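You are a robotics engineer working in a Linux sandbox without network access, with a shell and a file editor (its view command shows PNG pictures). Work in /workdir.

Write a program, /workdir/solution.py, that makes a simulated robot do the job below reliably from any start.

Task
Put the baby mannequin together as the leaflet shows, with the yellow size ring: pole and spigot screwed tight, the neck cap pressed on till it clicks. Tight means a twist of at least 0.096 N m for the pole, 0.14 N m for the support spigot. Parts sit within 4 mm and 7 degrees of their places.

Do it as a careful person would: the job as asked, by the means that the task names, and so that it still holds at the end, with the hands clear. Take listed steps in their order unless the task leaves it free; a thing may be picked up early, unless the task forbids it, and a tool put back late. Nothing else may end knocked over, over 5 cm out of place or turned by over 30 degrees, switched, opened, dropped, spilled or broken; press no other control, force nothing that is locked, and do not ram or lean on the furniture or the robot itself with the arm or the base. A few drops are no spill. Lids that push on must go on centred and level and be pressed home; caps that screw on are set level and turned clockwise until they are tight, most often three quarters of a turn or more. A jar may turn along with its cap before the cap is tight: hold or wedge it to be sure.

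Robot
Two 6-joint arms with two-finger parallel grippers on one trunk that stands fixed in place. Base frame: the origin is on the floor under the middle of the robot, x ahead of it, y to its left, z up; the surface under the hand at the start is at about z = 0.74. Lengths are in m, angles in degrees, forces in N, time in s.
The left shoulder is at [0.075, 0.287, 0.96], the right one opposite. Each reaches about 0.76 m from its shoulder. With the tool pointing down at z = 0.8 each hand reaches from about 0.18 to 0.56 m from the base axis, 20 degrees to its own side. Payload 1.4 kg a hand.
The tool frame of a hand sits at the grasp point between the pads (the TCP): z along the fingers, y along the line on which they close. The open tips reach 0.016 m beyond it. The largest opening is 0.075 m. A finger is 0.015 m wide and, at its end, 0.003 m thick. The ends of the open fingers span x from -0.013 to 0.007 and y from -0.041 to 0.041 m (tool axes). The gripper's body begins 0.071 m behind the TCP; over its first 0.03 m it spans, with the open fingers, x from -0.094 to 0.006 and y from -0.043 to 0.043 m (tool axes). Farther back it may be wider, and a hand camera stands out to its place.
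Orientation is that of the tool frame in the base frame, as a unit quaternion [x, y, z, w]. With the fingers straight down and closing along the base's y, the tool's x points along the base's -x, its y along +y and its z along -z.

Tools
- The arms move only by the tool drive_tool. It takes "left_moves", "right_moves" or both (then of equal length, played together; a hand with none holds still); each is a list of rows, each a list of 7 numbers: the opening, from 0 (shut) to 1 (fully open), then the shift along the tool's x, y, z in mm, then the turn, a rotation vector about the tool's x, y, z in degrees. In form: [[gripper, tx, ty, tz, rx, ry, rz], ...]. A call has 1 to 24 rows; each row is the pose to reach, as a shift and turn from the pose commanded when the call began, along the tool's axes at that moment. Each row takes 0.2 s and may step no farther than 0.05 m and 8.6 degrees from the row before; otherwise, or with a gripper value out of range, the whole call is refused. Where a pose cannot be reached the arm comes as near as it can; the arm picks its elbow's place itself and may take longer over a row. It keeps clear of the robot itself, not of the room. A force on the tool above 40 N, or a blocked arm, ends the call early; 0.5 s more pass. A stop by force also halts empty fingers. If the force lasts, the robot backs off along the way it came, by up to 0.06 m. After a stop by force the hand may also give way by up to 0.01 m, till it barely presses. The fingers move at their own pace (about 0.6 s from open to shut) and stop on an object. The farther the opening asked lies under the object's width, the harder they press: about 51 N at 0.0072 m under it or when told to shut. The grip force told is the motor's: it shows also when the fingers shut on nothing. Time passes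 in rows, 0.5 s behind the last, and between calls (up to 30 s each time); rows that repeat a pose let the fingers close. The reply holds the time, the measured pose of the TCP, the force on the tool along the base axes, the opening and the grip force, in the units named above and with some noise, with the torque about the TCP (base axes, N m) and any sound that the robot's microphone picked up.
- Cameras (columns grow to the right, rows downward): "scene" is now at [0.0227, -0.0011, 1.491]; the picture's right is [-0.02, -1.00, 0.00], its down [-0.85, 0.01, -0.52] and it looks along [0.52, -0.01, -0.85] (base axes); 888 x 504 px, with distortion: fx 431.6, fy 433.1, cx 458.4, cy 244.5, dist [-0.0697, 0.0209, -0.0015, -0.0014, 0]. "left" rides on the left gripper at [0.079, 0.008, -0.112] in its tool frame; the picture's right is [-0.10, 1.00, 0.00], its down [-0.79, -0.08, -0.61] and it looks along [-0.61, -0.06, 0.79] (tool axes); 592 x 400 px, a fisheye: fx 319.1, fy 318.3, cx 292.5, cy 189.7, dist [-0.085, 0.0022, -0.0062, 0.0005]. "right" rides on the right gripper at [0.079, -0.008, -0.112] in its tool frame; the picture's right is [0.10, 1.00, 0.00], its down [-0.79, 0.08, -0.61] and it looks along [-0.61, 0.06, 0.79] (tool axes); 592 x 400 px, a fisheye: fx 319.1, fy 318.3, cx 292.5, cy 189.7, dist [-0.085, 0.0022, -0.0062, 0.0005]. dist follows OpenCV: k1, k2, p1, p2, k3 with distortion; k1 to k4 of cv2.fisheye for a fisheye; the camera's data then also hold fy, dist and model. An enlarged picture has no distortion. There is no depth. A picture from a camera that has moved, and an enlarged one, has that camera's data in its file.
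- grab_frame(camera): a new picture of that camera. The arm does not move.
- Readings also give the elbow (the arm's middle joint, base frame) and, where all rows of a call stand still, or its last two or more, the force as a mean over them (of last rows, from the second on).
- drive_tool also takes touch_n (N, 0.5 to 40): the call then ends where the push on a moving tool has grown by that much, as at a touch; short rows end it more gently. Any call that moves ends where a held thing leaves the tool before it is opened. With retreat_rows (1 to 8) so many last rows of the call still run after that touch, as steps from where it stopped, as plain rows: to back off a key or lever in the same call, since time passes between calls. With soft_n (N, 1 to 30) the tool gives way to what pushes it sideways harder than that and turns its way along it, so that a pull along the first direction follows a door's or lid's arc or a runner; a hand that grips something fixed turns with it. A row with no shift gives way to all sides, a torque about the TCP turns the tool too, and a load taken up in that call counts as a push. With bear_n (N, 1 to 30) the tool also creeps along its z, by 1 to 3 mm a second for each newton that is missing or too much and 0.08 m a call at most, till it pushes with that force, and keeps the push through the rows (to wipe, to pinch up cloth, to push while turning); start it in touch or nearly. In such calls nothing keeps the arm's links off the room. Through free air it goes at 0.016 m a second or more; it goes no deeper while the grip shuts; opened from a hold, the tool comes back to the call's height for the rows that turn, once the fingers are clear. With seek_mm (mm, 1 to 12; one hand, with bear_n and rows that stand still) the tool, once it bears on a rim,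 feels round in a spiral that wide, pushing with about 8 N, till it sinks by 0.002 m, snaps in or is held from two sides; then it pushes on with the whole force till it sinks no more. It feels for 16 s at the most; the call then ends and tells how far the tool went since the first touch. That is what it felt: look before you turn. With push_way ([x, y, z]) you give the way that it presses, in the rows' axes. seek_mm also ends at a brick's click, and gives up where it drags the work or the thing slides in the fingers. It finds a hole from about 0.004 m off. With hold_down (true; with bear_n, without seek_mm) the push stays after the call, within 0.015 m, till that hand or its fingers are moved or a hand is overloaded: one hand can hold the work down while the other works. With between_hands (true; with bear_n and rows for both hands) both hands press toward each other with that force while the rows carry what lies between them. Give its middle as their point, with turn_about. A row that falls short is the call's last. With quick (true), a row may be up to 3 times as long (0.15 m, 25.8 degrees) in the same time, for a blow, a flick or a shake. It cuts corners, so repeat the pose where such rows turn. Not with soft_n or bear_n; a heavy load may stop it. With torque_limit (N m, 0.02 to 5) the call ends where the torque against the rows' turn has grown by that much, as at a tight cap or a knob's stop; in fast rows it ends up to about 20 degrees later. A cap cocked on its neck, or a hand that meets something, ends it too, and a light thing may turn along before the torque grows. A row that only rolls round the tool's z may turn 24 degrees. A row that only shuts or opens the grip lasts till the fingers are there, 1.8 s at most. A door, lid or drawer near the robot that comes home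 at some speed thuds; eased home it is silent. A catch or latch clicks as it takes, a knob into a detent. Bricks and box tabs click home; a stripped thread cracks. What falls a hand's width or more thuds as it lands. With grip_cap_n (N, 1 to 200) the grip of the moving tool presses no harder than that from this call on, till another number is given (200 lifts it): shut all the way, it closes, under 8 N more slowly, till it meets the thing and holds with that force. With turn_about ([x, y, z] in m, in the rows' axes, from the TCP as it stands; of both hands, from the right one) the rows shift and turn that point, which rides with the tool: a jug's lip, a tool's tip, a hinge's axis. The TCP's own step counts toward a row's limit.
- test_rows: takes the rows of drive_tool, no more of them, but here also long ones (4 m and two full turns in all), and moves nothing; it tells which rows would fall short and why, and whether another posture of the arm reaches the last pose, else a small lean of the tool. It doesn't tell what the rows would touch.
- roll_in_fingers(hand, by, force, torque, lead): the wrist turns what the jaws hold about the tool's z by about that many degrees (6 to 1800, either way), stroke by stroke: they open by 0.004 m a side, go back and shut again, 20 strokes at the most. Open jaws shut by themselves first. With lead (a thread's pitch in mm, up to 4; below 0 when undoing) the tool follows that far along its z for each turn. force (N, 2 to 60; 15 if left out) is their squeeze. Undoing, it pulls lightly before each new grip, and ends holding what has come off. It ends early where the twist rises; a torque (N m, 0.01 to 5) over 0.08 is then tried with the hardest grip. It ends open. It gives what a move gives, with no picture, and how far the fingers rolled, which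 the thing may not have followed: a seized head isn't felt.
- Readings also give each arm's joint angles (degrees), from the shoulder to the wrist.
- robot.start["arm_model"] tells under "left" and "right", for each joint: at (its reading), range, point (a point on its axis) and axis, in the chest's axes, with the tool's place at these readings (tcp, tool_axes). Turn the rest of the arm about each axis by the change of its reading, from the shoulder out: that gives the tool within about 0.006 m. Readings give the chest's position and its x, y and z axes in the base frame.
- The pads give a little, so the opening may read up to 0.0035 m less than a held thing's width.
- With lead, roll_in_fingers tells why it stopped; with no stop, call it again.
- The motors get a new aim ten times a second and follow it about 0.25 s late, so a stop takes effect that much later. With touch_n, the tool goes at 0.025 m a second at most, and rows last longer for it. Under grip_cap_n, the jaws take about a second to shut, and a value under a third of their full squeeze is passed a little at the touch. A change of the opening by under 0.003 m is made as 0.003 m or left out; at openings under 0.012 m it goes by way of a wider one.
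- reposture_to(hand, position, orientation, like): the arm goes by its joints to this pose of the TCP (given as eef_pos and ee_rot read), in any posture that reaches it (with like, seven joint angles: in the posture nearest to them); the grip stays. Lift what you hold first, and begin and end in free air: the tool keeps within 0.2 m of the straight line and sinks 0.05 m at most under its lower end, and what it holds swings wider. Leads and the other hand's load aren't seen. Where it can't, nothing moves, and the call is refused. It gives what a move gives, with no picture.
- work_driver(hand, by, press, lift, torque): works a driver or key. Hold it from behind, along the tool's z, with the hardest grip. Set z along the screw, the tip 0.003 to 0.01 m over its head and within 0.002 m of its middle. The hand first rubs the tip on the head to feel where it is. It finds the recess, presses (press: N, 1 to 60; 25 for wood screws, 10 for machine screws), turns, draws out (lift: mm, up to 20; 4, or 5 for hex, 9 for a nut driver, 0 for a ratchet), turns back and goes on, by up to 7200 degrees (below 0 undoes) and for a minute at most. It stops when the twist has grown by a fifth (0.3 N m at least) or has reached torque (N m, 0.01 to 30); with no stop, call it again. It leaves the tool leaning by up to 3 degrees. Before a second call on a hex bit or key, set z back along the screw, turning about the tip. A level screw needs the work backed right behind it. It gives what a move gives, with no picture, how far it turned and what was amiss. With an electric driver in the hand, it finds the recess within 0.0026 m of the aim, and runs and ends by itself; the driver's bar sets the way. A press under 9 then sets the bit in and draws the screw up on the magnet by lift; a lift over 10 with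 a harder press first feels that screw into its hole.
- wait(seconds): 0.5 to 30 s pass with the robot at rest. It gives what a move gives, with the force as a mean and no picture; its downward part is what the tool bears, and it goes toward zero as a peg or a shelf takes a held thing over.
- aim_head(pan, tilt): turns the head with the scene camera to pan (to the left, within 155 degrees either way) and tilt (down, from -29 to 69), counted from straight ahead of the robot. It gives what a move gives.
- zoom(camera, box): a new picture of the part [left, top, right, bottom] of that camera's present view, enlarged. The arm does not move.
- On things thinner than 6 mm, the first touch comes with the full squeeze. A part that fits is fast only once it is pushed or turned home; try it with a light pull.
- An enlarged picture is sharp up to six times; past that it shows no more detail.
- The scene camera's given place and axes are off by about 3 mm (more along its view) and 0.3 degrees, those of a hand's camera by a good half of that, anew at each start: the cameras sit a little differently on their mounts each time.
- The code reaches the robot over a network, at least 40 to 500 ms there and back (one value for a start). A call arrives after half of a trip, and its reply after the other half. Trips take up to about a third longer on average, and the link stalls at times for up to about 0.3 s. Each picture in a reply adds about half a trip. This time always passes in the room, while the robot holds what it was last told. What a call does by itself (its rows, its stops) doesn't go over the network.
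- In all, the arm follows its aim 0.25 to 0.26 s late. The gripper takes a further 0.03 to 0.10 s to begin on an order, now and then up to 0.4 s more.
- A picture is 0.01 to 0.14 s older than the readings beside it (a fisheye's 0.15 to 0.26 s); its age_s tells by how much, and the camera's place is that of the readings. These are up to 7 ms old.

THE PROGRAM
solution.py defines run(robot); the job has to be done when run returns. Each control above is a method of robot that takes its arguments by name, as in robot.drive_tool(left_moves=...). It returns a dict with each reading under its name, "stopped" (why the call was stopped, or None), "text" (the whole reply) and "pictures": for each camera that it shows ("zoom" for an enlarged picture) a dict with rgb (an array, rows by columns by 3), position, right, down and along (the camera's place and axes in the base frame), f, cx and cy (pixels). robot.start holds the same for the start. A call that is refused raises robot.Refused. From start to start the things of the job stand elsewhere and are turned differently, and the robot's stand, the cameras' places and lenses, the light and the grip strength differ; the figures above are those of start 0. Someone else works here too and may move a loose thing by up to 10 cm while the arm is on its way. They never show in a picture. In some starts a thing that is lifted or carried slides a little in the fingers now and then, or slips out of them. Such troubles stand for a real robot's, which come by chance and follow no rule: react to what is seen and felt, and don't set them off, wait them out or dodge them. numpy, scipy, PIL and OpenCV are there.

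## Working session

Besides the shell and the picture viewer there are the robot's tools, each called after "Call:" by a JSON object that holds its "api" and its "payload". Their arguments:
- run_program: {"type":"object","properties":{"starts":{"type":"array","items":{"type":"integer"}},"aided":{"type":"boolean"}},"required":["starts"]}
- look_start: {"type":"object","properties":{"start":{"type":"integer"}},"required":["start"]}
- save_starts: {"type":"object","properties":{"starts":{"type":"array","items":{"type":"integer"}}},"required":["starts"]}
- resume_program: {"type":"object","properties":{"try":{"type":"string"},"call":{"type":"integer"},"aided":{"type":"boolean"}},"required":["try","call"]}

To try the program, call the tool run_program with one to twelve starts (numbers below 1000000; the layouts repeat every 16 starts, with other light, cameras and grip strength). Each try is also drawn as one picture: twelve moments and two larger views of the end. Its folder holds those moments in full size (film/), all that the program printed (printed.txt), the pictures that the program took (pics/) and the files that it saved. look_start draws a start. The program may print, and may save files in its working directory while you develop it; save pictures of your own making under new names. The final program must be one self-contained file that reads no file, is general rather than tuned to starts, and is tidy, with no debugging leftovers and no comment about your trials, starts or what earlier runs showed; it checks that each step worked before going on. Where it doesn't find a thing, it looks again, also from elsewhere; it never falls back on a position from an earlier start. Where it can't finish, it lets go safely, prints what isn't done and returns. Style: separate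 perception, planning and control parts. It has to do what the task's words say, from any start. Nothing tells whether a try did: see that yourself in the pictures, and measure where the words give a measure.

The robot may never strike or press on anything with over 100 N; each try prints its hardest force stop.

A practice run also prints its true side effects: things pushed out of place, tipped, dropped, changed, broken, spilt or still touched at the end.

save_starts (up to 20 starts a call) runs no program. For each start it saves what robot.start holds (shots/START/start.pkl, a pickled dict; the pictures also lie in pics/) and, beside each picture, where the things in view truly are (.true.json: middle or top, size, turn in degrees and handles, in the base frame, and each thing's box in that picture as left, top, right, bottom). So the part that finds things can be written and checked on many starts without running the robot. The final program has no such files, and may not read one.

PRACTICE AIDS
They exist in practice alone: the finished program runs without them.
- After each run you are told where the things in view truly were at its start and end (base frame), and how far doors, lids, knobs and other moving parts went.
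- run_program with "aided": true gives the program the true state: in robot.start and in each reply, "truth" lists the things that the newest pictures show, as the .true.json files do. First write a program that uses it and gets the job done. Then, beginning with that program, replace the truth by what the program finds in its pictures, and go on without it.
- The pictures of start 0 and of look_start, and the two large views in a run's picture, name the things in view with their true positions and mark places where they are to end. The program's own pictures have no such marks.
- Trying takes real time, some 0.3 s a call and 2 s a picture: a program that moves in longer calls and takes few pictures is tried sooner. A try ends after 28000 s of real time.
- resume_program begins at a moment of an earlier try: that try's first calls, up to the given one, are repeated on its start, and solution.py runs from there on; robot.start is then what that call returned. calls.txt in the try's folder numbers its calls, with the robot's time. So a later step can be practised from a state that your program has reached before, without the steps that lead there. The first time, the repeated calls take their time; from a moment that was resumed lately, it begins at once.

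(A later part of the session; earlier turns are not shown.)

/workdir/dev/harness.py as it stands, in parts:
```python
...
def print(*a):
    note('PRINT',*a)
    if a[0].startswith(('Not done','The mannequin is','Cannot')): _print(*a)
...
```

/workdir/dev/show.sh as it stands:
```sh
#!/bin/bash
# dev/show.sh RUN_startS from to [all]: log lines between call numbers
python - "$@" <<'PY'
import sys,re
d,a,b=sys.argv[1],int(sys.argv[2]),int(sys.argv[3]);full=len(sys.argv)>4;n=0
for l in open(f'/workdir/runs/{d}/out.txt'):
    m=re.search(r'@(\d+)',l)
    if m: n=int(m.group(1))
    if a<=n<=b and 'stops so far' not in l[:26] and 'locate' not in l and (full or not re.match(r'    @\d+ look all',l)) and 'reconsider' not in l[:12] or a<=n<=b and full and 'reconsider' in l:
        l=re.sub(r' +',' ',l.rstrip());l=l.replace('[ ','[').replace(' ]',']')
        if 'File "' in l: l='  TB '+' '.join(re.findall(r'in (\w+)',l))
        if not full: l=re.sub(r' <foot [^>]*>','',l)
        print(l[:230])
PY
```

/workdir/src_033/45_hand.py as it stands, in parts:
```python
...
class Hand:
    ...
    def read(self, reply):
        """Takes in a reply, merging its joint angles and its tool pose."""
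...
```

```bash
cd /workdir && dev/show.sh 033_start71 119 210 all | cut -c1-260; cat runs/033_start71/printed.txt | tail; sed -n 38,120p runs/033_start71/calls.txt | cut -c1-100 | head -90
```

```text
 @119 look all 0.77 r1.4 cover [0.79, 0.87] n89 d1.0/1.2 <cover [469 142 756] y138 t0 err [2. 4.5 0.7] t1> foot [0.81, 0.85] n240 d0.4/1.3 <foot [469 141 756] y72 t0 err [1.9 5.3 0.3] t0>
 @119 look all 0.77 r1.5 cover [0.79, 0.87] n89 d1.0/0.9 <cover [469 142 756] y138 t0 err [1.9 4.4 0.8] t1> foot [0.81, 0.85] n241 d0.4/1.1 <foot [469 141 756] y72 t0 err [1.9 5.3 0.3] t0>
 align 0.81 [0.81]
 seat True 1.0 0.92 <cover [469 142 756] y138 t0 err [1.9 4.4 1.1] t1> <foot [469 141 756] y72 t0 err [1.9 5.3 0.6] t0>
===== pole1 @119 sim 213 real 464 cpu 71
 @128 look DENIED all 0.00 neck [0.0] n0 d0.0/0.0 <neck [569 -291 761] y-147 t0 err [-95.5 2.1 0.5] t0>
 @128 look* DENIED all 0.00 neck [0.0] n0 d0.5/0.0 <neck [569 -291 761] y-147 t0 err [-95. 2.2 0.5] t0>
 @128 look DENIED all 0.16 pole [0.16] n4 d0.1/0.3 <pole [166 819 9] y-92 t90 err [225.8 -625.7 740.1] t91>
 @128 look* DENIED all 0.28 pole [0.28] n6 d1.7/4.6 <pole [166 819 9] y-92 t90 err [225.7 -625.3 739.5] t93>
 @141 look DENIED all 0.00 neck [0.0] n0 d0.0/0.0 <neck [569 -291 761] y-147 t0 err [-95.5 2.1 0.5] t0>
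 @141 look* DENIED all 0.00 neck [0.0] n0 d1.3/0.1 <neck [569 -291 761] y-147 t0 err [-96.1 3.2 0.5] t0>
 @141 look DENIED all 0.17 pole [0.17] n7 d0.2/0.8 <pole [166 819 9] y-92 t90 err [225.5 -625.6 739.9] t91>
 @141 look* DENIED all 0.19 pole [0.19] n7 d4.0/4.1 <pole [166 819 9] y-92 t90 err [223.6 -628.9 738.4] t93>
stray <neck [569 -291 761] y-147 t0 err [-95.5 2.1 0.5] t0>
stray <pole [166 819 9] y-92 t90 err [226. -625.8 740.2] t91>
 seek 1 ['<neck [569 -291 761] y-147 t0 err [4. 4.1 0.5] t0>']
 seek 2 []
 seek 3 []
 seek 4 []
 seek 5 []
 seek 6 []
 seek 7 []
PRINT The pole: the pole is not to be seen.
  TB do next_part
===== trouble @162 sim 311 real 599 cpu 101
===== pole1 @162 sim 311 real 599 cpu 101
 seek 1 []
 seek 2 []
 seek 3 []
 seek 4 []
 seek 5 []
 seek 6 []
 seek 7 []
PRINT The pole: the pole is not to be seen.
  TB do next_part
===== trouble @202 sim 398 real 722 cpu 131
===== pole1 @202 sim 398 real 722 cpu 131
 seek 1 []
 seek 2 []
 seek 3 []
 seek 4 []
 seek 5 []
 seek 6 []
 seek 7 []
PRINT The pole: the pole is not to be seen.
  TB do next_part
ABORTED
38 70.7 s drive_tool
39 70.8 s grab_frame
40 75.6 s drive_tool
41 103.6 s grab_frame
42 103.8 s zoom
43 104.1 s zoom
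44 104.3 s zoom
45 104.5 s zoom
46 104.7 s zoom
47 104.9 s zoom
48 111.4 s drive_tool
49 111.6 s grab_frame
50 111.8 s zoom
51 114.0 s drive_tool
52 114.1 s grab_frame
53 114.3 s zoom
54 116.4 s drive_tool
55 117.5 s drive_tool
56 119.0 s drive_tool
57 123.9 s drive_tool
58 124.1 s grab_frame
59 124.3 s zoom
60 128.0 s drive_tool
61 128.2 s grab_frame
62 128.4 s zoom
63 130.7 s drive_tool
64 132.4 s drive_tool
65 133.9 s drive_tool
66 134.9 s drive_tool
67 136.0 s drive_tool
68 140.1 s drive_tool
69 140.3 s grab_frame
70 140.5 s zoom
71 147.9 s drive_tool
72 153.8 s drive_tool
73 155.9 s drive_tool
74 156.0 s grab_frame
75 156.2 s zoom
76 158.4 s drive_tool
77 158.6 s grab_frame
78 158.8 s zoom
79 160.7 s drive_tool
80 161.8 s drive_tool
81 163.3 s drive_tool
82 166.6 s drive_tool
83 166.7 s grab_frame
84 167.0 s zoom
85 174.7 s drive_tool
86 175.7 s drive_tool
87 176.0 s grab_frame
88 176.3 s zoom
89 176.6 s zoom
90 180.6 s drive_tool
91 182.7 s drive_tool
92 182.9 s grab_frame
93 183.1 s zoom
94 184.4 s drive_tool
95 185.5 s drive_tool
96 185.8 s grab_frame
97 186.0 s zoom
98 187.5 s drive_tool
99 187.7 s grab_frame
100 187.9 s zoom
101 189.2 s drive_tool
102 190.3 s drive_tool
103 191.4 s drive_tool
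104 192.5 s drive_tool
105 193.5 s drive_tool
106 194.6 s drive_tool
107 197.5 s drive_tool
108 198.9 s drive_tool
109 200.5 s drive_tool
110 204.3 s drive_tool
111 205.3 s drive_tool
112 206.4 s drive_tool
113 206.6 s grab_frame
114 206.8 s zoom
115 207.0 s zoom
116 208.5 s drive_tool
117 212.6 s drive_tool
118 212.7 s grab_frame
119 212.9 s zoom
120 219.0 s drive_tool
```

View /workdir/runs/033_start71/film.png

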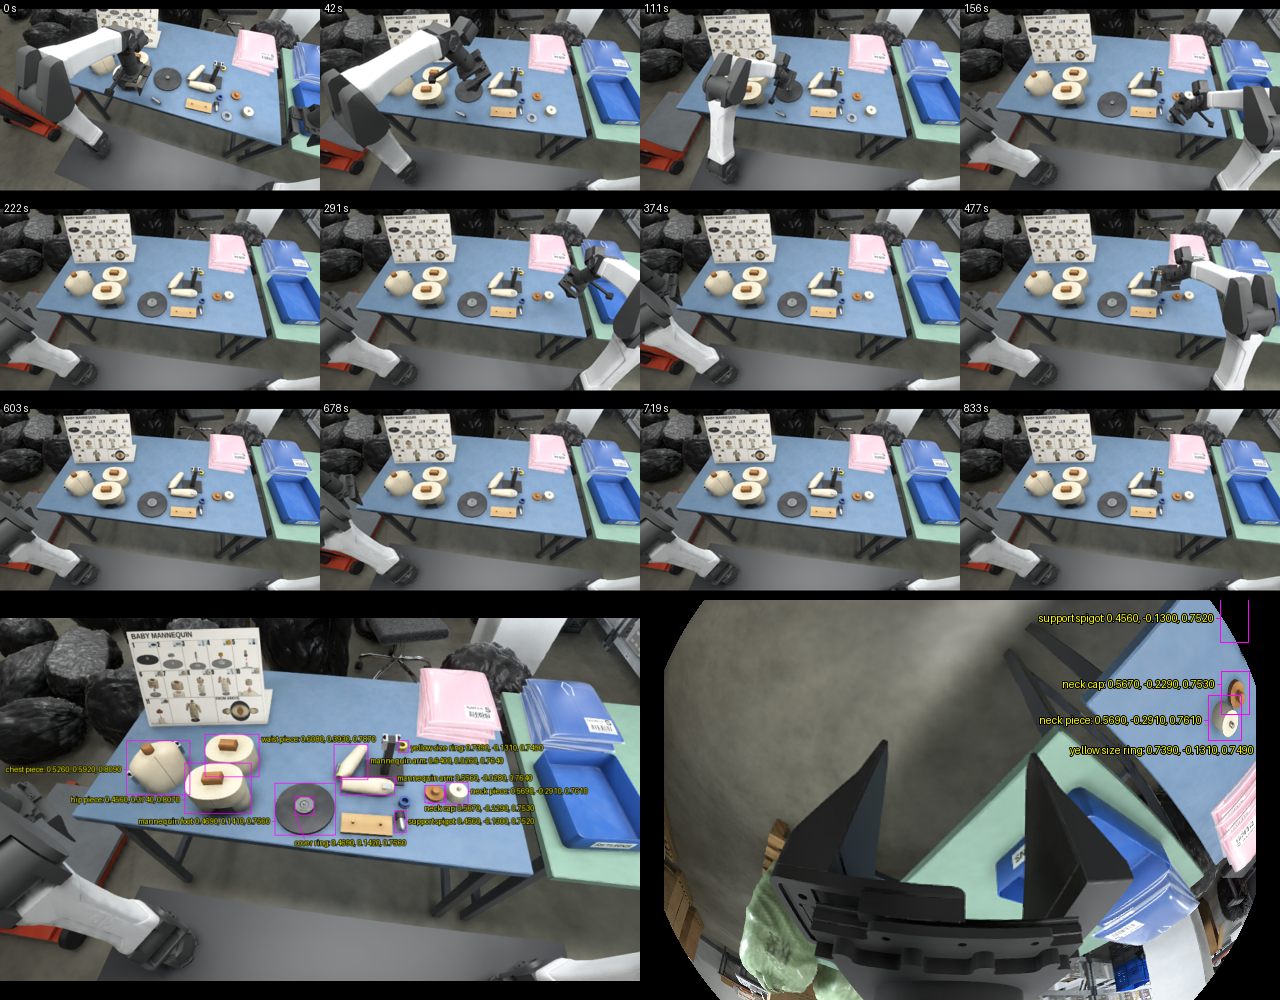

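```bash
cd /workdir && for d in runs/033_start*; do n=$(basename $d); echo "== $n"; grep -A12 -m1 "^plan foot" $d/out.txt | grep -v "^ *locate" | sed 's/  */ /g' | cut -c1-170 | awk '/plan cover/{exit} {print}'; done; grep -n "MASSES" src/*.py | head -3; cat src/15_parts.py
```

```text
== 033_start64
plan foot @47 cpu46 0.08 ['r w24 t0'] True [396 -16 741]
 @50 look all 0.79 r2.2 foot [0.77, 0.85] n215 d0.2/0.2 <foot [409 7 756] y81 t0 err [2.9 1.4 0.5] t0>
 @53 look all 0.79 r2.3 foot [0.75, 0.86] n195 d0.1/0.1 <foot [409 7 756] y81 t0 err [2.9 1.4 0.5] t0>
 trimmed [-0.06 0.8 -0.09 -1.88 0.47 2.3 ]
 width 23.2 23.6 51.2
 @58 look all 0.73 r2.6 foot [0.7, 0.65] n145 d2.0/1.2 <foot [404 1 768] y81 t2 err [ 3.5 1.6 -0.7] t3>
plan foot @58 cpu48 0.03 ['r w25 t2'] True [396 -16 741]
 @61 look all 0.77 r1.3 foot [0.74, 0.69] n161 d0.3/0.7 <foot [391 -20 777] y94 t1 err [ 3.6 1.1 -0.3] t1>
 put down [ 2.5 -1.16 -2.81 -6.09 -11.5 0.85]
 @69 look all 0.80 r1.9 foot [0.78, 0.86] n224 d0.9/0.5 <foot [391 -21 756] y94 t0 err [3.6 1.6 0.3] t0>
== 033_start68
plan foot @48 cpu46 0.13 ['l w24 t15'] True [422 147 741]
 @51 look all 0.60 l5.5 foot [0.56, 0.83] n158 d0.3/0.4 <foot [494 128 756] y95 t0 err [-1.5 -0.4 0.5] t0>
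 @54 look all 0.78 l4.0 foot [0.79, 0.84] n176 d0.3/0.2 <foot [494 128 756] y95 t0 err [-1.5 -0.5 0.5] t0>
 trimmed [ 0. -0.27 0.08 -0.31 5.13 0.59]
 width 23.5 23.6 53.2
 @61 look all 0.73 l2.2 foot [0.76, 0.58] n144 d1.6/2.2 <foot [481 133 772] y95 t2 err [-1.8 -0.3 -0.6] t2>
plan foot @61 cpu48 0.01 ['l w26 t11'] True [422 147 741]
 @64 look all 0.76 l0.8 foot [0.78, 0.6] n147 d1.3/3.6 <foot [412 154 780] y96 t1 err [-2. -0.6 -1. ] t0>
 put down [ -7.75 -11.87 -1.7 -38.06 22.41 2. ]
 @72 look all 0.79 l1.2 foot [0.79, 0.83] n211 d1.1/0.4 <foot [412 153 756] y97 t0 err [-1.8 -0.3 0.1] t0>
== 033_start69
plan foot @47 cpu51 0.11 ['l w24 t0'] True [458 115 741]
 @51 look all 0.81 l2.4 foot [0.84, 0.86] n219 d0.2/0.1 <foot [500 120 756] y-90 t0 err [-1. -4.2 0.5] t0>
 @54 look all 0.83 l1.0 foot [0.84, 0.86] n203 d0.1/0.5 <foot [500 120 756] y-90 t0 err [-1. -4.3 0.6] t0>
 trimmed [ 0.14 -0.15 -0.87 -25.07 0.3 4.35]
 width 23.5 23.6 58.7
 @67 look all 0.75 l1.6 foot [0.82, 0.66] n170 d1.9/1.4 <foot [491 123 771] y-90 t1 err [-0.7 -4.5 -0.6] t1>
plan foot @67 cpu55 0.03 ['l w26 t1'] True [458 115 741]
 @70 look all 0.74 l1.1 foot [0.81, 0.7] n177 d0.3/0.8 <foot [452 122 780] y-91 t1 err [-0.4 -3.7 -0.9] t1>
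 put down [-4.06 -3.17 -2.47 -8.71 16.57 -1.53]
 @78 look all 0.79 l1.6 foot [0.85, 0.86] n236 d0.5/0.6 <foot [455 121 756] y-91 t0 err [-1.1 -4.5 0.2] t0>
== 033_start71
plan foot @47 cpu54 0.28 ['l w24 t30'] True [485 139 741]
 @50 look all 0.75 l4.5 foot [0.77, 0.82] n173 d0.5/0.7 <foot [559 179 756] y86 t0 err [2.3 5.6 0.3] t0>
 @53 look all 0.74 l1.7 foot [0.77, 0.82] n157 d0.2/0.1 <foot [559 179 756] y86 t0 err [2.3 5.5 0.4] t0>
 trimmed [ 0.88 -0.66 -0.41 1.1 3.38 -1.56]
 width 23.6 23.6 52.3
 @59 look all 0.71 l2.3 foot [0.73, 0.59] n127 d1.4/3.4 <foot [536 184 765] y86 t2 err [ 1.7 6. -1.2] t2>
plan foot @59 cpu57 0.01 ['l w26 t24'] True [485 139 741]
 @62 look all 0.72 l1.2 foot [0.72, 0.66] n133 d7.0/4.3 <foot [464 141 766] y72 t1 err [ 2.3 4.8 -0.9] t1>
 put down [ 1.79 17.87 -1.81 61.97 -5.08 -1.05]
 @70 look all 0.77 l1.1 foot [0.78, 0.84] n191 d2.5/0.2 <foot [469 141 756] y72 t0 err [ 2. 5.5 -0.1] t0>
== 033_start73
plan foot @45 cpu43 0.26 ['l w24 t15'] True [463 182 741]
 @48 look all 0.82 l4.8 foot [0.81, 0.83] n269 d0.2/0.2 <foot [504 62 756] y-99 t0 err [9.9 0.4 0.6] t0>
 @51 look all 0.81 l1.0 foot [0.82, 0.83] n240 d0.0/0.1 <foot [504 62 756] y-99 t0 err [9.9 0.4 0.6] t0>
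 trimmed [ 1.04 0.12 0.29 2.15 -0.96 1.24]
 width 23.5 23.6 53.5
 @60 look all 0.77 l2.6 foot [0.81, 0.64] n196 d2.7/1.0 <foot [491 71 768] y-99 t3 err [ 9.1 1. -0.4] t3>
plan foot @60 cpu45 0.02 ['l w26 t13'] True [463 182 741]
 @64 look all 0.58 l1.5 foot [0.82, 0.63] n172 d1.6/4.4 <foot [440 182 776] y69 t3 err [10.6 1.5 -0.8] t3>
 put down [ -8. -6.85 -1.43 -24.29 24.93 -1.46]
 HEARD left hand out of reach, approached as far as the arm can: row 1 (row 1: the arm can't take that pose from this posture; short by 0.0 m and 4.0 degrees)
 @72 look all 0.66 l1.7 foot [0.84, 0.83] n237 d1.2/0.5 <foot [443 180 756] y68 t0 err [9.9 1. 0.1] t0>
== 033_start74
plan foot @45 cpu47 0.07 ['l w24 t0'] True [405 93 741]
 @49 look all 0.79 l3.1 foot [0.82, 0.84] n233 d0.3/0.1 <foot [471 120 756] y179 t0 err [-0.6 -1.5 0.6] t0>
 @52 look all 0.80 l0.7 foot [0.82, 0.84] n208 d0.0/0.2 <foot [471 120 756] y179 t0 err [-0.6 -1.5 0.6] t0>
 trimmed [-0.46 0.15 -0.74 2.3 0.36 -1.14]
 width 23.6 23.6 55.1
 @59 look all 0.74 l1.4 foot [0.8, 0.64] n158 d0.7/0.3 <foot [464 125 773] y179 t2 err [-1.1 -1.7 -0. ] t2>
plan foot @59 cpu50 0.02 ['l w26 t2'] True [405 93 741]
 @62 look all 0.74 l1.3 foot [0.81, 0.68] n165 d0.2/1.0 <foot [399 102 777] y164 t2 err [-1. -2.1 0.1] t2>
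 put down [-3.29 -0.41 -0.9 -1.88 12.51 -3.43]
 HEARD left hand out of reach, approached as far as the arm can: row 1 (row 1: the arm can't take that pose from this posture; short by 0.0 m and 3.0 degrees)
 @70 look all 0.81 l1.6 foot [0.82, 0.85] n230 d0.4/0.9 <foot [404 99 756] y164 t0 err [-0.8 -2.3 0.3] t0>
== 033_start75
== 033_start76
plan foot @45 cpu57 0.07 ['l w24 t0'] True [486 174 741]
 @48 look all 0.69 l2.9 foot [0.83, 0.85] n254 d0.2/0.0 <foot [508 225 756] y5 t0 err [ 3.8 -5.8 0.6] t0>
 @51 look all 0.70 l1.7 foot [0.82, 0.84] n225 d0.1/0.1 <foot [508 225 756] y5 t0 err [ 3.8 -5.8 0.6] t0>
 trimmed [ 0.14 -0.56 0.13 3.21 -0.09 -0.26]
 width 23.6 23.6 57.7
 @60 look all 0.66 l2.4 foot [0.79, 0.64] n165 d0.1/0.9 <foot [502 226 770] y5 t2 err [ 4.1 -4.9 -0.6] t2>
plan foot @60 cpu60 0.03 ['l w26 t2'] True [486 174 741]
 @64 look all 0.75 l1.9 foot [0.76, 0.67] n169 d0.5/0.7 <foot [478 179 775] y-176 t1 err [ 3.8 -5. -0.1] t1>
 put down [-1.12 4.22 -2.61 13.61 -0.62 0.98]
 @72 look all 0.79 l2.4 foot [0.83, 0.85] n241 d0.9/1.1 <foot [478 180 756] y-177 t0 err [ 3.7 -5.6 0.2] t0>
== 033_start77
plan foot @45 cpu45 0.28 ['l w24 t30'] True [469 156 741]
 @49 look all 0.78 l3.6 foot [0.81, 0.82] n173 d0.4/1.2 <foot [550 120 756] y-90 t0 err [-4.7 -3.1 0.3] t0>
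 @52 look all 0.78 l0.3 foot [0.8, 0.81] n165 d0.2/0.8 <foot [550 120 756] y-90 t0 err [-4.7 -3.1 0.5] t0>
 trimmed [ 0.24 -0.66 -0.75 -4.74 -5.72 0.2 ]
 width 23.4 23.6 60.0
 @57 look all 0.75 l1.3 foot [0.77, 0.67] n147 d1.4/3.5 <foot [529 128 763] y-91 t2 err [-4.5 -3.3 -0.7] t2>
plan foot @57 cpu49 0.01 ['l w25 t25'] True [469 156 741]
 @60 look all 0.71 l0.7 foot [0.73, 0.63] n134 d1.6/4.5 <foot [456 165 772] y-94 t0 err [-4.8 -2.6 -0.2] t0>
 put down [-13.61 -7.7 -1.95 -28.3 48.43 -2.2 ]
 @68 look all 0.75 l0.8 foot [0.77, 0.83] n176 d1.2/0.7 <foot [461 163 756] y-94 t0 err [-5. -2.3 0.1] t0>
== 033_start79
plan foot @46 cpu44 0.18 ['l w24 t15'] True [389 39 741]
 @50 look all 0.79 l5.1 foot [0.73, 0.84] n175 d0.2/0.6 <foot [454 17 756] y-178 t0 err [-3.9 -2.2 0.5] t0>
 @53 look all 0.80 l1.5 foot [0.72, 0.84] n164 d0.1/0.1 <foot [454 17 756] y-178 t0 err [-3.9 -2.2 0.5] t0>
 trimmed [-0.28 -0.24 -1.08 0.61 1.5 1.23]
 width 23.4 23.6 52.7
 @58 look all 0.77 l1.3 foot [0.79, 0.63] n143 d0.8/1.7 <foot [423 42 764] y-177 t2 err [-3.8 -2. -0.9] t2>
plan foot @58 cpu48 0.02 ['l w25 t12'] True [389 39 741]
 @61 look all 0.77 l1.2 foot [0.79, 0.72] n161 d1.2/3.4 <foot [385 52 778] y-163 t1 err [-4.5 -2. -0.1] t1>
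 put down [-15.42 -0.04 -1.8 -0.48 47.78 0.17]
 @69 look all 0.78 l0.6 foot [0.8, 0.83] n203 d1.4/0.2 <foot [383 50 756] y-163 t0 err [-4.3 -1.5 0.3] t0>
src/15_parts.py:73:MASSES = {"foot": 0.8, "cover": 0.05, "pole": 0.05, "yellow": 0.01, "spigot": 0.05, "hip": 0.2, "waist": 0.15,
src/45_hand.py:129:        weight = -9.81 * MASSES[self.load.name] * UP

def ring(material, sections, sides=32):
    return loft(material, sections + sections[:1], sides)


def torso(sections):
    return rod(CREAM, sections, sides=48, power=2.4)


def tenon(z):
    return block(WOOD, [(25, 14, z), (25, 14, z + 19.7), (22.1, 11.1, z + 24)])


def slots(x, top):
    """The two upright T-slots on opposite sides, their back faces at a distance x."""
    walls = []
    for at in (np.eye(4), turn(UP * np.pi)):
        walls += [box(STEEL, (x - 3, x), (-14, 14), (top - 35, top), at),
                  box(STEEL, (x, x + 7.9), (-14, 14), (top - 35, top - 31), at)]
        for side in (1, -1):
            walls += [box(STEEL, (x, x + 7.9), sorted((side * 8.5, side * 14)), (top - 31, top), at),
                      box(STEEL, (x + 5, x + 7.9), sorted((side * 4.5, side * 8.5)), (top - 31, top), at)]
    return walls


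# The sections of a mannequin arm: offset from the tab's face, half length, half width, height.
LIMB = np.array([(59.8, 15.5, 16.9, -106.5), (55.2, 18.9, 19.8, -89), (41.9, 22.3, 23.2, -39.4),
                 (31.4, 24.2, 25.2, -1), (29.1, 22.5, 23.9, 17.5), (25.1, 17.2, 20.1, 30.2),
                 (18.6, 9, 11.7, 38.7)])


def limb():
    material, rings = rod(CREAM, LIMB[:, 1:].tolist(), sides=24)
    rings[:, :, 0] += np.r_[LIMB[0, 0], LIMB[:, 0], LIMB[-1, 0]][:, None] * MM
    return material, rings


def stud(z, top):
    return rod(STEEL, [(3.4, z), (3.4, top - 2), (2.2, top)], sides=16)


SHAPES = {
    "foot": Shape(rod(BLACK, [(85, 0), (85, 8.5), (83.8, 10)], sides=64),
                  rod(STEEL, [(11.8, 10), (11.8, 22)]), stud(22, 33)),
    "cover": Shape(ring(STEEL, [(12.5, 0), (27, 0), (27, 9), (20, 9), (20, 12), (12.5, 12)], 40)),
    "pole": Shape(loft(STEEL, [(0, 14), (4.2, 14), (4.2, 0), (8.9, 0), (8.9, 55), (0, 55)]), stud(55, 66)),
    "yellow": Shape(ring(YELLOW, [(9.4, 0), (17, 0), (17, 18), (9.4, 18)])),
    "blue": Shape(ring(BLUE, [(9.4, 0), (17, 0), (17, 18), (9.4, 18)])),
    "spigot": Shape(loft(BLACK, [(0, 12), (4.2, 12), (4.2, 0), (13.4, 0), (13.4, 20), (0, 20)]),
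                    rod(STEEL, [(10, 20), (10, 49.8), (6.6, 54)])),
    "hip": Shape(torso([(77.7, 55.3, 62), (78.3, 58.1, 79.5), (75.3, 59.3, 110.3)]), tenon(110.3),
                 *[rod(CREAM, [(28.9, 32.8, 0), (31.4, 44.3, 62)], at=shift(EX * side * 47 * MM))
                   for side in (1, -1)]),
    "waist": Shape(torso([(75.1, 59, 0), (74.7, 60.1, 25), (73.4, 59.2, 50), (72.3, 57.3, 70.3)]),
                   tenon(70.3)),
    "chest": Shape(torso([(72.2, 57.2, 0), (73.3, 55.4, 29), (74.4, 50.3, 60), (74.1, 43.2, 82.4),
                          (69.4, 38.2, 95.4), (38.9, 28.1, 115.3)]),
                   rod(WOOD, [(14.9, 115.3), (14.9, 132.8), (12.1, 137)]), *slots(75.3, 85)),
    "arm": Shape(limb(), box(STEEL, (0, 3), (-7.4, 7.4), (0, 27))),
    "neck": Shape(rod(CREAM, [(27.1, 0), (26.8, 34)], sides=40),
                  rod(STEEL, [(5.9, 34), (5.9, 41.6), (4.5, 43)], sides=20)),
    "cap": Shape(rod(WOOD, [(27.5, 0), (27.5, 9.7)], sides=40),
                 rod(WOOD, [(10, 9.7), (10, 15), (11.5, 18), (12.2, 21), (11.5, 24.2), (10.3, 27)], sides=24)),
    "board": Shape(box(BOARD, (-70, 70), (-30, 30), (0, 11.2)),
                   *[rod(BOARD, [(3.8, 11.2), (3.8, 23), (2.8, 24)], sides=16, at=shift(EX * side * 38 * MM))
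                     for side in (1, -1)]),
    "holder": Shape(box(BLACK, (-60, 60), (-45, 45), (0, 6.3)),
                    box(BLACK, (-11.4, 11.4), (-13.2, 13.2), (6.3, 148.6)), *slots(16, 155)),
    "leaflet": Shape(box(PAPER, (0, 3), (-213, 213), (2, 306), turn(EY * 31 * DEG)),
                     box(PAPER, (0, 190), (-213, 213), (0, 3))),
}

MASSES = {"foot": 0.8, "cover": 0.05, "pole": 0.05, "yellow": 0.01, "spigot": 0.05, "hip": 0.2, "waist": 0.15,
          "chest": 0.2, "arm": 0.05, "neck": 0.02, "cap": 0.02}

# The sections of a finger in the tool frame: z, from x, to x, thickness.
FINGER = np.array([(-54, -60, 12, 18.5), (-40, -42.3, 10.7, 14.4), (-20, -31, 8.7, 8), (0, -18.4, 6.5, 4.8),
                   (13, -7.6, 6.2, 3.2), (16, -4.4, 6.1, 2.3)])


def finger(side):
    """One finger with its gripping face at y = 0."""
    rings = [[(high, t, z), (low, t, z), (low, 0, z), (high, 0, z)] for z, low, high, t in FINGER]
    rings = np.array([[np.mean(rings[0], 0)] * 4, *rings, [np.mean(rings[-1], 0)] * 4]) * MM
    return Shape((BLACK, rings if side > 0 else (rings * [1, -1, 1])[:, ::-1]))
```

```bash
cd /workdir && cat dev/track.py; python - <<'E'
import pickle,numpy as np
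np.set_printoptions(precision=3,suppress=True,linewidth=200)
L=pickle.load(open('runs/033_start71/log.pkl','rb'))
for n,k,a,r in L:
    if 54<=n<=68 and k=='drive_tool':
        rows=np.array(a['left_moves'])
        print(n,len(rows),rows[-1],'\n    ',r['left_eef_pos'],r['left_force'],r['left_joint angles'],r['left_width'])
E
```

```text
import sys;sys.path.insert(0,'/workdir/dev')
from lib import *
np.set_printoptions(precision=1,suppress=True,linewidth=200)
run,name,a,b=sys.argv[1],sys.argv[2],int(sys.argv[3]),int(sys.argv[4])
f=min(glob.glob(f'/workdir/runs/{run}/state_*'),key=lambda p:abs(int(p.split('state_')[1][:4])-b));job=state(f[14:-4]);h=job.cell.hands[HANDS.index(name)];h.load=None;e=h.errors.copy()
for n,k,ar,r in pickle.load(open(f'/workdir/runs/{run}/log.pkl','rb')):
    if a<=n<=b and name+'_moves' in ar:
        h.read(r);h.errors=e.copy();h._place();print(n,len(ar[name+'_moves']),'tip',apply(h.tool.T,UP*.016)*1e3,'q',h.q/DEG,'F',h.force,'w',round(h.width*1e3,1),r['stopped'] or '')
54 6 [ 0.635 -0.411 -0.948 19.811  0.122  0.081  0.22 ] 
     [0.555, 0.1791, 0.7657] [-0.3, -0.1, -0.8] [13.7, 49.5, 0.0, 86.1, 16.3, 90.4, 1.8] 0.0479
55 2 [ 0.635 -0.005 -0.287 -0.04  -0.075  0.079 -0.055] 
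     [0.5536, 0.1809, 0.7645] [0.5, 0.2, 1.1] [13.5, 49.5, 0.0, 86.4, 16.2, 90.4, 1.8] 0.0479
56 1 [0. 0. 0. 0. 0. 0. 0.] 
     [0.5536, 0.1808, 0.7646] [1.5, -0.7, -0.1] [13.6, 49.5, 0.0, 86.4, 16.2, 90.5, 1.8] 0.0236
57 9 [  0.    -67.109  -1.924 -57.622   0.281  -8.619  -0.08 ] 
     [0.5334, 0.1845, 0.7761] [1.0, 0.9, -14.9] [13.7, 47.5, 0.0, 85.6, 24.1, 90.5, 1.9] 0.0236
60 13 [  0.     58.415 -62.474 -34.463   7.565   4.484  11.453] 
     [0.4622, 0.1436, 0.7843] [0.4, -0.7, -16.9] [20.4, 37.9, 0.0, 100.5, 21.4, 86.9, -4.0] 0.0236
63 7 [ 0.    18.133  0.802 24.463 -0.098  5.436 -0.17 ] 
     [0.4671, 0.1419, 0.7745] [-2.0, 0.8, -10.0] [20.6, 42.2, 0.0, 94.9, 25.9, 87.4, -4.0] 0.0236
64 5 [ 0.     1.478  0.578  0.746 -0.194  0.263  0.014] 
     [0.4695, 0.1417, 0.775] [0.7, 0.1, -12.6] [20.7, 42.1, 0.0, 94.9, 25.3, 87.8, -4.0] 0.0236
65 4 [  0.      4.353  -1.446 -17.11    0.343   2.335  -0.17 ] 
     [0.4668, 0.1427, 0.7752] [0.6, -0.1, -13.3] [20.7, 42.1, 0.0, 94.9, 26.1, 87.7, -4.1] 0.0236
66 2 [ 0.    15.589 -0.524 17.586  0.274  2.003 -0.014] 
     [0.4658, 0.1429, 0.7749] [1.6, 0.3, -10.5] [20.7, 42.1, 0.0, 94.9, 26.2, 87.7, -4.1] 0.0236
67 1 [0.661 0.    0.    0.    0.    0.    0.   ] 
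     [0.4722, 0.1405, 0.7832] [0.3, 0.6, -1.6] [20.7, 41.3, 0.0, 94.4, 26.0, 87.7, -4.1] 0.0494
68 8 [  0.661  19.661  -0.187 -35.283   0.074   3.861  -0.098] 
     [0.4584, 0.1474, 0.8267] [-1.0, 0.9, -0.9] [20.6, 33.3, 0.0, 96.9, 31.1, 87.8, -4.4] 0.0494
```

```bash
cd /workdir && cat > dev/weights.py <<'E'
import pickle,numpy as np,glob,re,sys,collections
W=collections.defaultdict(list)
for d in sorted(glob.glob(f'/workdir/runs/{sys.argv[1]}_start*')):
    L={n:(k,a,r) for n,k,a,r in pickle.load(open(d+'/log.pkl','rb'))}
    lines=open(d+'/out.txt').read().split('\n')
    for i,l in enumerate(lines):
        m=re.match(r'plan (\w+) @(\d+)',l)
        if m and any('width' in x for x in lines[i-3:i]):
            n=int(m.group(2));fs=[]
            for j in range(n-4,n+6):
                if j in L and L[j][0]=='drive_tool':
                    k,a,r=L[j];h='left' if 'left_moves' in a else 'right'
                    if a[h+'_moves'][-1][0]==0 and len(a[h+'_moves'])>4: fs.append(r[h+'_force'][2])
            W[m.group(1)].append(np.round(np.mean(fs[:3]),1))
for k,v in W.items(): print(k,np.round(np.median(v),1),np.array(v))
E
python dev/weights.py 033
```

```text
foot -13.9 [-13.9 -14.1 -13.2 -13.9 -15.5 -14.5 -15.8 -13.8 -13.7]
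cover -0.3 [-0.1 -0.8 -0.4 -0.   0.2 -0.4 -0.8 -0.2 -0.9  0.3]
pole -1.1 [-1.1 -1.3 -0.6 -0.8 -0.8  0.2 -1.4 -1.4 -1.1 -0.4 -1.5]
yellow -0.6 [-0.9 -0.6 -0.3 -0.6 -0.6 -0.5 -0.  -0.3]
spigot -1.0 [-0.3 -1.  -1.3 -0.6 -1.3 -1.  -0.5 -1.5  0.  -1.1 -0.9 -1.3]
hip -2.9 [-3.2 -3.5 -4.  -2.4 -3.4 -2.4 -2.6 -2.6]
waist -1.6 [-1.2 -1.7 -1.  -1.  -2.  -1.8 -1.5 -1.8 -2.  -1.6 -1.  -2.8]
chest -4.3 [-4.3 -4.8 -4.6 -5.3 -2.8 -3.4 -2.  -2.7 -4.7]
arm -0.4 [-0.5 -1.6 -1.4 -1.6 -0.4 -1.2 -0.4 -0.8 -0.1 -0.7  0.4 -1.2 -0.7  0.7
 -0.1  0.7 -0.9  0.1 -0.9 -1.8  0.6 -1.   0.2 -0.7  2.  -0.3 -0.6  0.1
 -1.  -0.4 -0.2  0.1]
neck -0.9 [-2.4 -1.1  0.3 -0.7  1.2 -0.7 -1.7  1.4 -1.1 -2. ]
cap -0.5 [-0.3 -0.5  0.9 -0.1 -0.  -0.1 -2.  -0.7 -0.7 -0.5 -1.3 -1.2]
```

```bash
cd /workdir && dev/show.sh 033_start73 66 230 all | cut -c1-220
```

```text
 @72 look all 0.66 l1.7 foot [0.84, 0.83] n237 d1.2/0.5 <foot [443 180 756] y68 t0 err [9.9 1. 0.1] t0>
plan cover @72 cpu49 5.71 ['l w54 t47'] True [452 180 750]
 @76 look all 0.73 l1.3 cover [0.84, 0.0] n68 d0.2/0.5 <cover [677 91 746] y112 t0 err [10.2 0.9 -0.] t0>
 @79 look all 0.75 l0.8 cover [0.84, 0.0] n72 d0.2/0.3 <cover [677 91 746] y112 t0 err [10.4 0.9 -0.] t0>
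 HEARD left hand out of reach, approached as far as the arm can: row 1 (row 1: the arm is stretched; short by 0.029 m and 4.0 degrees)
 HEARD left hand out of reach, approached as far as the arm can: row 2 (row 2: the arm is stretched; short by 0.011 m and 2.0 degrees)
 trimmed [-12.91 1.5 -12.67 23. 68.39 7.9]
 width 0.0 54.0 41.6
PRINT The cover: the fingers have missed the cover.
  TB fetch grip
===== trouble @91 sim 166 real 284 cpu 51
===== cover1 @94 sim 174 real 292 cpu 51
plan cover @99 cpu52 6.28 ['l w54 t50'] True [452 180 750]
 @103 look all 0.79 l1.6 cover [0.79, 0.78] n133 d0.4/0.1 <cover [677 91 746] y112 t0 err [10.2 0.8 0.1] t0>
 @106 look all 0.81 l0.8 cover [0.79, 0.82] n111 d0.0/0.1 <cover [677 91 746] y112 t0 err [10.1 0.8 0.1] t0>
 trimmed [-9.61 -3.19 -15.13 -76.57 -41.53 25.81]
 width 0.0 54.0 37.4
PRINT The cover: the fingers have missed the cover.
  TB fetch grip
===== trouble @118 sim 207 real 329 cpu 54
===== cover1 @121 sim 215 real 336 cpu 54
plan cover @126 cpu55 7.2 ['l w54 t47'] True [452 180 750]
 @130 look all 0.75 l2.4 cover [0.8, 0.79] n87 d0.3/0.1 <cover [677 91 746] y112 t0 err [10. 0.9 0.1] t0>
 @133 look all 0.76 l0.6 cover [0.83, 0.84] n113 d0.0/0.3 <cover [677 91 746] y112 t0 err [10. 0.9 0.1] t0>
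 trimmed [-10.62 0.63 -19.86 19.31 -77.4 -6.58]
 width 0.0 54.0 42.0
PRINT The cover: the fingers have missed the cover.
  TB fetch grip
===== trouble @145 sim 249 real 373 cpu 57
===== cover1 @148 sim 257 real 381 cpu 58
plan cover @153 cpu59 7.74 ['l w54 t50'] True [452 180 750]
 @157 look all 0.79 l1.2 cover [0.8, 0.72] n114 d0.3/0.3 <cover [677 91 746] y112 t0 err [10.1 0.8 0.1] t0>
 @160 look all 0.82 l2.1 cover [0.8, 0.8] n115 d0.1/0.0 <cover [677 91 746] y112 t0 err [10. 0.8 0.2] t0>
 trimmed [-6.93 -0.28 -8.59 -68.44 -33.45 19.43]
 width 0.0 54.0 41.8
PRINT The cover: the fingers have missed the cover.
  TB fetch grip
===== trouble @172 sim 288 real 416 cpu 61
===== cover1 @175 sim 297 real 424 cpu 61
 @180 look DENIED all 0.33 cover [0.33] n18 d0.4/0.0 <cover [688 104 746] y114 t0 err [-0.6 -12.5 0.2] t0>
 @180 look* all 0.52 cover [0.52] n30 d9.2/0.9 <cover [688 104 746] y114 t0 err [5.8 -6. 0.3] t0>
plan cover @180 cpu62 7.83 ['l w54 t53'] True [452 180 750]
 @184 look all 0.62 l1.9 cover [0.47, 0.0] n40 d1.0/0.9 <cover [688 104 746] y114 t0 err [6.8 -6.2 0.2] t0>
 @187 look all 0.58 l0.8 cover [0.47, 0.0] n41 d0.8/3.7 <cover [688 104 746] y114 t0 err [7.5 -6. -0.1] t0>
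 trimmed [-4.92 1.35 -6.43 67.88 -25.74 -19.9]
 width 42.3 54.0 54.1
PRINT The cover: the fingers have missed the cover.
  TB fetch grip
===== trouble @199 sim 329 real 462 cpu 64
===== cover1 @202 sim 338 real 470 cpu 64
plan cover @207 cpu65 8.92 ['l w54 t47'] True [452 180 750]
 @211 look all 0.70 l2.6 cover [0.82, 0.48] n73 d3.5/0.6 <cover [692 95 746] y120 t0 err [6.5 3. -0.] t0>
 @214 look all 0.73 l1.6 cover [0.82, 0.42] n90 d0.3/0.6 <cover [692 95 746] y120 t0 err [6.6 2.9 -0.2] t0>
 trimmed [-4.75 -0.17 -14.58 -1.9 -52.18 2.06]
 width 0.0 54.0 41.7
PRINT The cover: the fingers have missed the cover.
  TB fetch grip
===== trouble @226 sim 370 real 508 cpu 67
ABORTED
END sim 370.4 real 508 cpu 67 MB 350 {'drive_tool': (136, 268), 'aim_head': (1, 2), 'grab_frame': (36, 53), 'zoom': (53, 47)}
```

```bash
cd /workdir && export OMP_NUM_THREADS=1 OPENBLAS_NUM_THREADS=1; python dev/track.py 033_start73 left 72 118; cat src/40_kin.py
```

```text
73 24 tip [658.7 101.4 765. ] q [18.2 64.  62.4 12.5 90.1  3.5] F [-5.5  1.9  1.2] w 74.5 
74 2 tip [658.6 100.  765.8] q [18.3 63.9 62.5 12.4 90.2  3.6] F [-0.9 -0.1  0.2] w 74.5 
77 6 tip [681.9  94.8 751.3] q [18.3 71.3 51.9 14.  90.9  3.6] F [-1.2  0.7 -0.4] w 74.5 
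80 5 tip [702.1  88.  749.6] q [18.3 77.9 39.8 17.7 90.9  3.5] F [ 2.4 -1.  -1.2] w 74.5 
81 2 tip [702.5  85.4 756.3] q [18.2 80.7 31.5 24.7 89.9  3.7] F [-4.5  0.6  0.9] w 74.5 
82 4 tip [685.3  87.5 723.4] q [18.3 88.5 19.9 34.5 89.   3.9] F [ 1.4 -0.9 -0.3] w 74.5 
83 3 tip [703.6  80.5 755.6] q [18.2 87.7 16.7 33.3 88.8  4.1] F [ 0.5  0.  -0.1] w 74.5 
84 3 tip [701.6  83.1 756.8] q [18.1 86.5 18.6 33.3 88.8  3.5] F [-2.8 -0.6 -0.3] w 74.5 
85 4 tip [696.6  86.5 743.7] q [18.  87.5 18.8 33.8 88.9  2.8] F [ 3.  -1.5 -1. ] w 74.5 
86 2 tip [699.   85.8 756.1] q [18.1 86.  19.4 33.9 89.1  2.4] F [-1.   0.7 -0.1] w 74.5 
87 4 tip [694.2  86.4 765.6] q [18.7 80.7 27.9 31.  90.5  1.2] F [-2.6  0.4  0.3] w 74.5 
88 2 tip [692.3  92.6 763.4] q [18.3 77.6 34.8 27.  91.3  1.9] F [-0.9  0.  -1.2] w 74.5 
89 1 tip [695.1  91.  769.5] q [18.4 77.6 33.7 27.3 91.3  1.9] F [-0.3  0.2 -1.4] w 0.0 
90 1 tip [695.3  91.2 769.8] q [18.3 77.6 33.7 27.3 91.3  1.9] F [ 0.2  0.  -1.1] w 74.1 
91 9 tip [670.8  99.7 827.6] q [18.4 59.5 58.  18.7 91.5  2. ] F [-0.5 -0.7  0.3] w 74.1 
92 2 tip [671.4 100.  829.7] q [18.3 59.3 58.  18.6 91.4  2. ] F [ 3.8 -0.7 -0.6] w 74.1 
93 24 tip [235.7 563.1 976.5] q [-56.2   9.5  90.6  72.6  88.   -1.9] F [1.2 2.  0.6] w 74.1 
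94 5 tip [178.8 544.3 985. ] q [-64.    4.6  94.3  78.8  87.7  -2.5] F [0.1 0.8 0.4] w 74.1 
100 24 tip [623.6 163.2 858.2] q [  7.1  43.1  83.6  10.2  62.1 -26.8] F [-4.   1.1  0.3] w 74.1 
101 12 tip [668.2 114.4 799.4] q [ 11.5  60.5  65.4   9.3  65.1 -23. ] F [-2.3  0.7 -0.5] w 74.1 
104 8 tip [684.1  98.8 783.9] q [ 12.7  67.1  56.3  11.1  65.8 -22.1] F [-3.2  0.   0.1] w 74.1 
107 7 tip [693.4  88.2 770.4] q [ 13.6  72.8  47.7  14.3  66.6 -21.6] F [-0.8  0.7  0.1] w 74.1 
108 3 tip [686.   86.2 767.5] q [ 14.2  70.9  51.8  12.4  67.5 -21.9] F [ 1.9 -0.8 -1.7] w 74.1 
109 4 tip [678.4  89.5 756.1] q [ 14.3  70.2  55.   10.9  68.3 -22.2] F [-1.1 -0.1 -1.5] w 74.1 
110 4 tip [683.2  90.3 760.9] q [ 14.4  69.9  55.3   9.7  69.3 -22.1] F [ 2.7 -1.8 -0.5] w 74.1 
111 4 tip [683.1  92.4 760.4] q [ 14.4  69.4  56.4   8.8  70.1 -21.9] F [ 4.9 -1.2 -1.7] w 74.1 
112 4 tip [683.8  88.5 761.6] q [ 14.8  69.2  57.1   7.5  70.4 -21.5] F [ 2.9 -0.8 -1.8] w 74.1 
113 4 tip [686.5  95.  760.6] q [ 14.1  69.1  57.8   6.4  70.7 -21.4] F [ 4.   0.5 -1.4] w 74.1 
114 4 tip [684.9  90.7 762.2] q [ 14.5  68.7  58.7   5.4  70.1 -21.2] F [ 5.6 -1.9 -2.5] w 74.1 
115 4 tip [686.3  89.6 764.5] q [ 14.6  68.4  59.3   4.4  70.5 -21.1] F [ 2.3  0.2 -2.3] w 74.1 
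116 1 tip [686.6  89.8 764.9] q [ 14.6  68.3  59.3   4.4  70.5 -21.1] F [ 2.1 -0.7 -1.8] w 0.0 
117 1 tip [686.7  89.9 765. ] q [ 14.6  68.4  59.3   4.4  70.5 -21.1] F [ 2.1 -0.7 -1.9] w 74.1 
118 8 tip [664.  109.7 819.5] q [ 12.9  54.4  75.7  -0.6  68.7 -22.4] F [ 1.  -0.7 -0.3] w 74.1 

# ======================================================================================
# Planning: the arm's linkage
# ======================================================================================

def rotations(axis, angles):
    """Rotation matrices about one axis, for an array of angles."""
    K = np.cross(np.eye(3), axis)
    angles = np.asarray(angles)[..., None, None]
    return np.eye(3) + np.sin(angles) * K + (1 - np.cos(angles)) * (K @ K)


def poses(R, p):
    T = np.zeros(np.broadcast_shapes(R.shape[:-2], np.shape(p)[:-1]) + (4, 4))
    T[..., :3, :3], T[..., :3, 3], T[..., 3, 3] = R, p, 1
    return T


def leaning(azimuth, tilt):
    """The tool's axes when it points down, tipped by tilt toward azimuth, its camera behind."""
    return rotations(UP, azimuth) @ rotations(EY, -np.asarray(tilt)) @ np.diag([-1.0, 1, -1])


class Linkage:
    """The six joints of one arm, about its shoulder. Works on single postures and on arrays."""
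    POINTS = np.array([(0, 0, 0), (20, 0, 0), (20, 0, 264), (-40, 0, 509), (-40, 0, 583), (-40, 0, 583)]) * MM
    TCP = np.array([44, 0, 166.3]) * MM

    def __init__(self, side, ranges):
        self.side = side
        self.low, self.high = np.radians(np.delete(np.array(ranges), 2, 0)).T
        self.axes = np.array([-side * UP, EY, EY, EY, -side * EX, EY])
        self.rest = np.array([[1.0, 0, 0], [0, 0, -side], [0, side, 0]])
        self.tool = pose(self.rest, self.POINTS[5] + self.rest @ self.TCP)

    def frames(self, q):
        """How each of the six links has moved from its place at all angles zero."""
        q, T, links = np.asarray(q), np.eye(4), []
        for i, (point, axis) in enumerate(zip(self.POINTS, self.axes)):
            R = rotations(axis, q[..., i])
            T = T @ poses(R, point - R @ point)
            links.append(T)
        return links

    def forward(self, q):
        return self.frames(q)[5] @ self.tool

    def jacobian(self, q):
        links = self.frames(q)
        tcp = (links[5] @ self.tool)[:3, 3]
        axes = np.array([T[:3, :3] @ axis for T, axis in zip(links, self.axes)])
        points = np.array([apply(T, point) for T, point in zip(links, self.POINTS)])
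        return np.r_[np.cross(axes, tcp - points).T, axes.T]

    def inverse(self, T):
        """The posture with the elbow up; not a number where the pose is out of reach."""
        R = T[..., :3, :3]
        wrist = T[..., :3, 3] - R @ self.TCP
        azimuth = np.arctan2(wrist[..., 1], wrist[..., 0])
        M = rotations(UP, -azimuth) @ R @ self.rest.T
        s = -self.side
        pitch = np.arctan2(M[..., 0, 1] * s, M[..., 2, 1] * s) % (2 * np.pi)
        roll = np.arctan2(M[..., 1, 0] * s, -M[..., 1, 2] * s)
        (_, shoulder, elbow, knuckle, centre, _) = self.POINTS
        upper, fore, last = norm(elbow - shoulder), norm(knuckle - elbow), norm(centre - knuckle)
        x = np.hypot(wrist[..., 0], wrist[..., 1]) - shoulder[0] - last * np.sin(pitch)
        z = wrist[..., 2] - last * np.cos(pitch)
        c = (x * x + z * z - upper ** 2 - fore ** 2) / (2 * upper * fore)
        bend = np.arccos(np.where(np.abs(c) <= 1, c, np.nan))
        lift = np.arctan2(x, z) - np.arctan2(fore * np.sin(bend), upper + fore * c)
        bend = bend + angle(knuckle - elbow, UP)
        return np.stack([s * azimuth, lift, bend, pitch - lift - bend,
                         np.arccos(np.clip(M[..., 1, 1], -1, 1)), roll], -1)

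    def margin(self, q):
        """How far a posture is from the joints' ends and from the stretched arm."""
        ends = np.minimum(q - self.low, self.high - q).min(-1)
        return np.nan_to_num(np.minimum(ends, (q[..., 2] - 24 * DEG) / 2), nan=-np.pi)

    def weight(self, q):
        """Roughly the torque that gravity puts on each joint."""
        links = self.frames(q)
        masses = [(1, (20, 0, 130), 1.4), (2, (-20, 0, 390), 1.0), (3, (-40, 0, 565), 0.8),
                  (5, (-40, -81 * self.side, 583), 0.6)]
        torques = np.zeros(6)
        for link, centre, mass in masses:
            centre = apply(links[link], np.array(centre) * MM)
            for j in range(link + 1):
                lever = centre - apply(links[j], self.POINTS[j])
                torques[j] += np.cross(lever, -9.81 * mass * UP) @ links[j][:3, :3] @ self.axes[j]
        return torques
```

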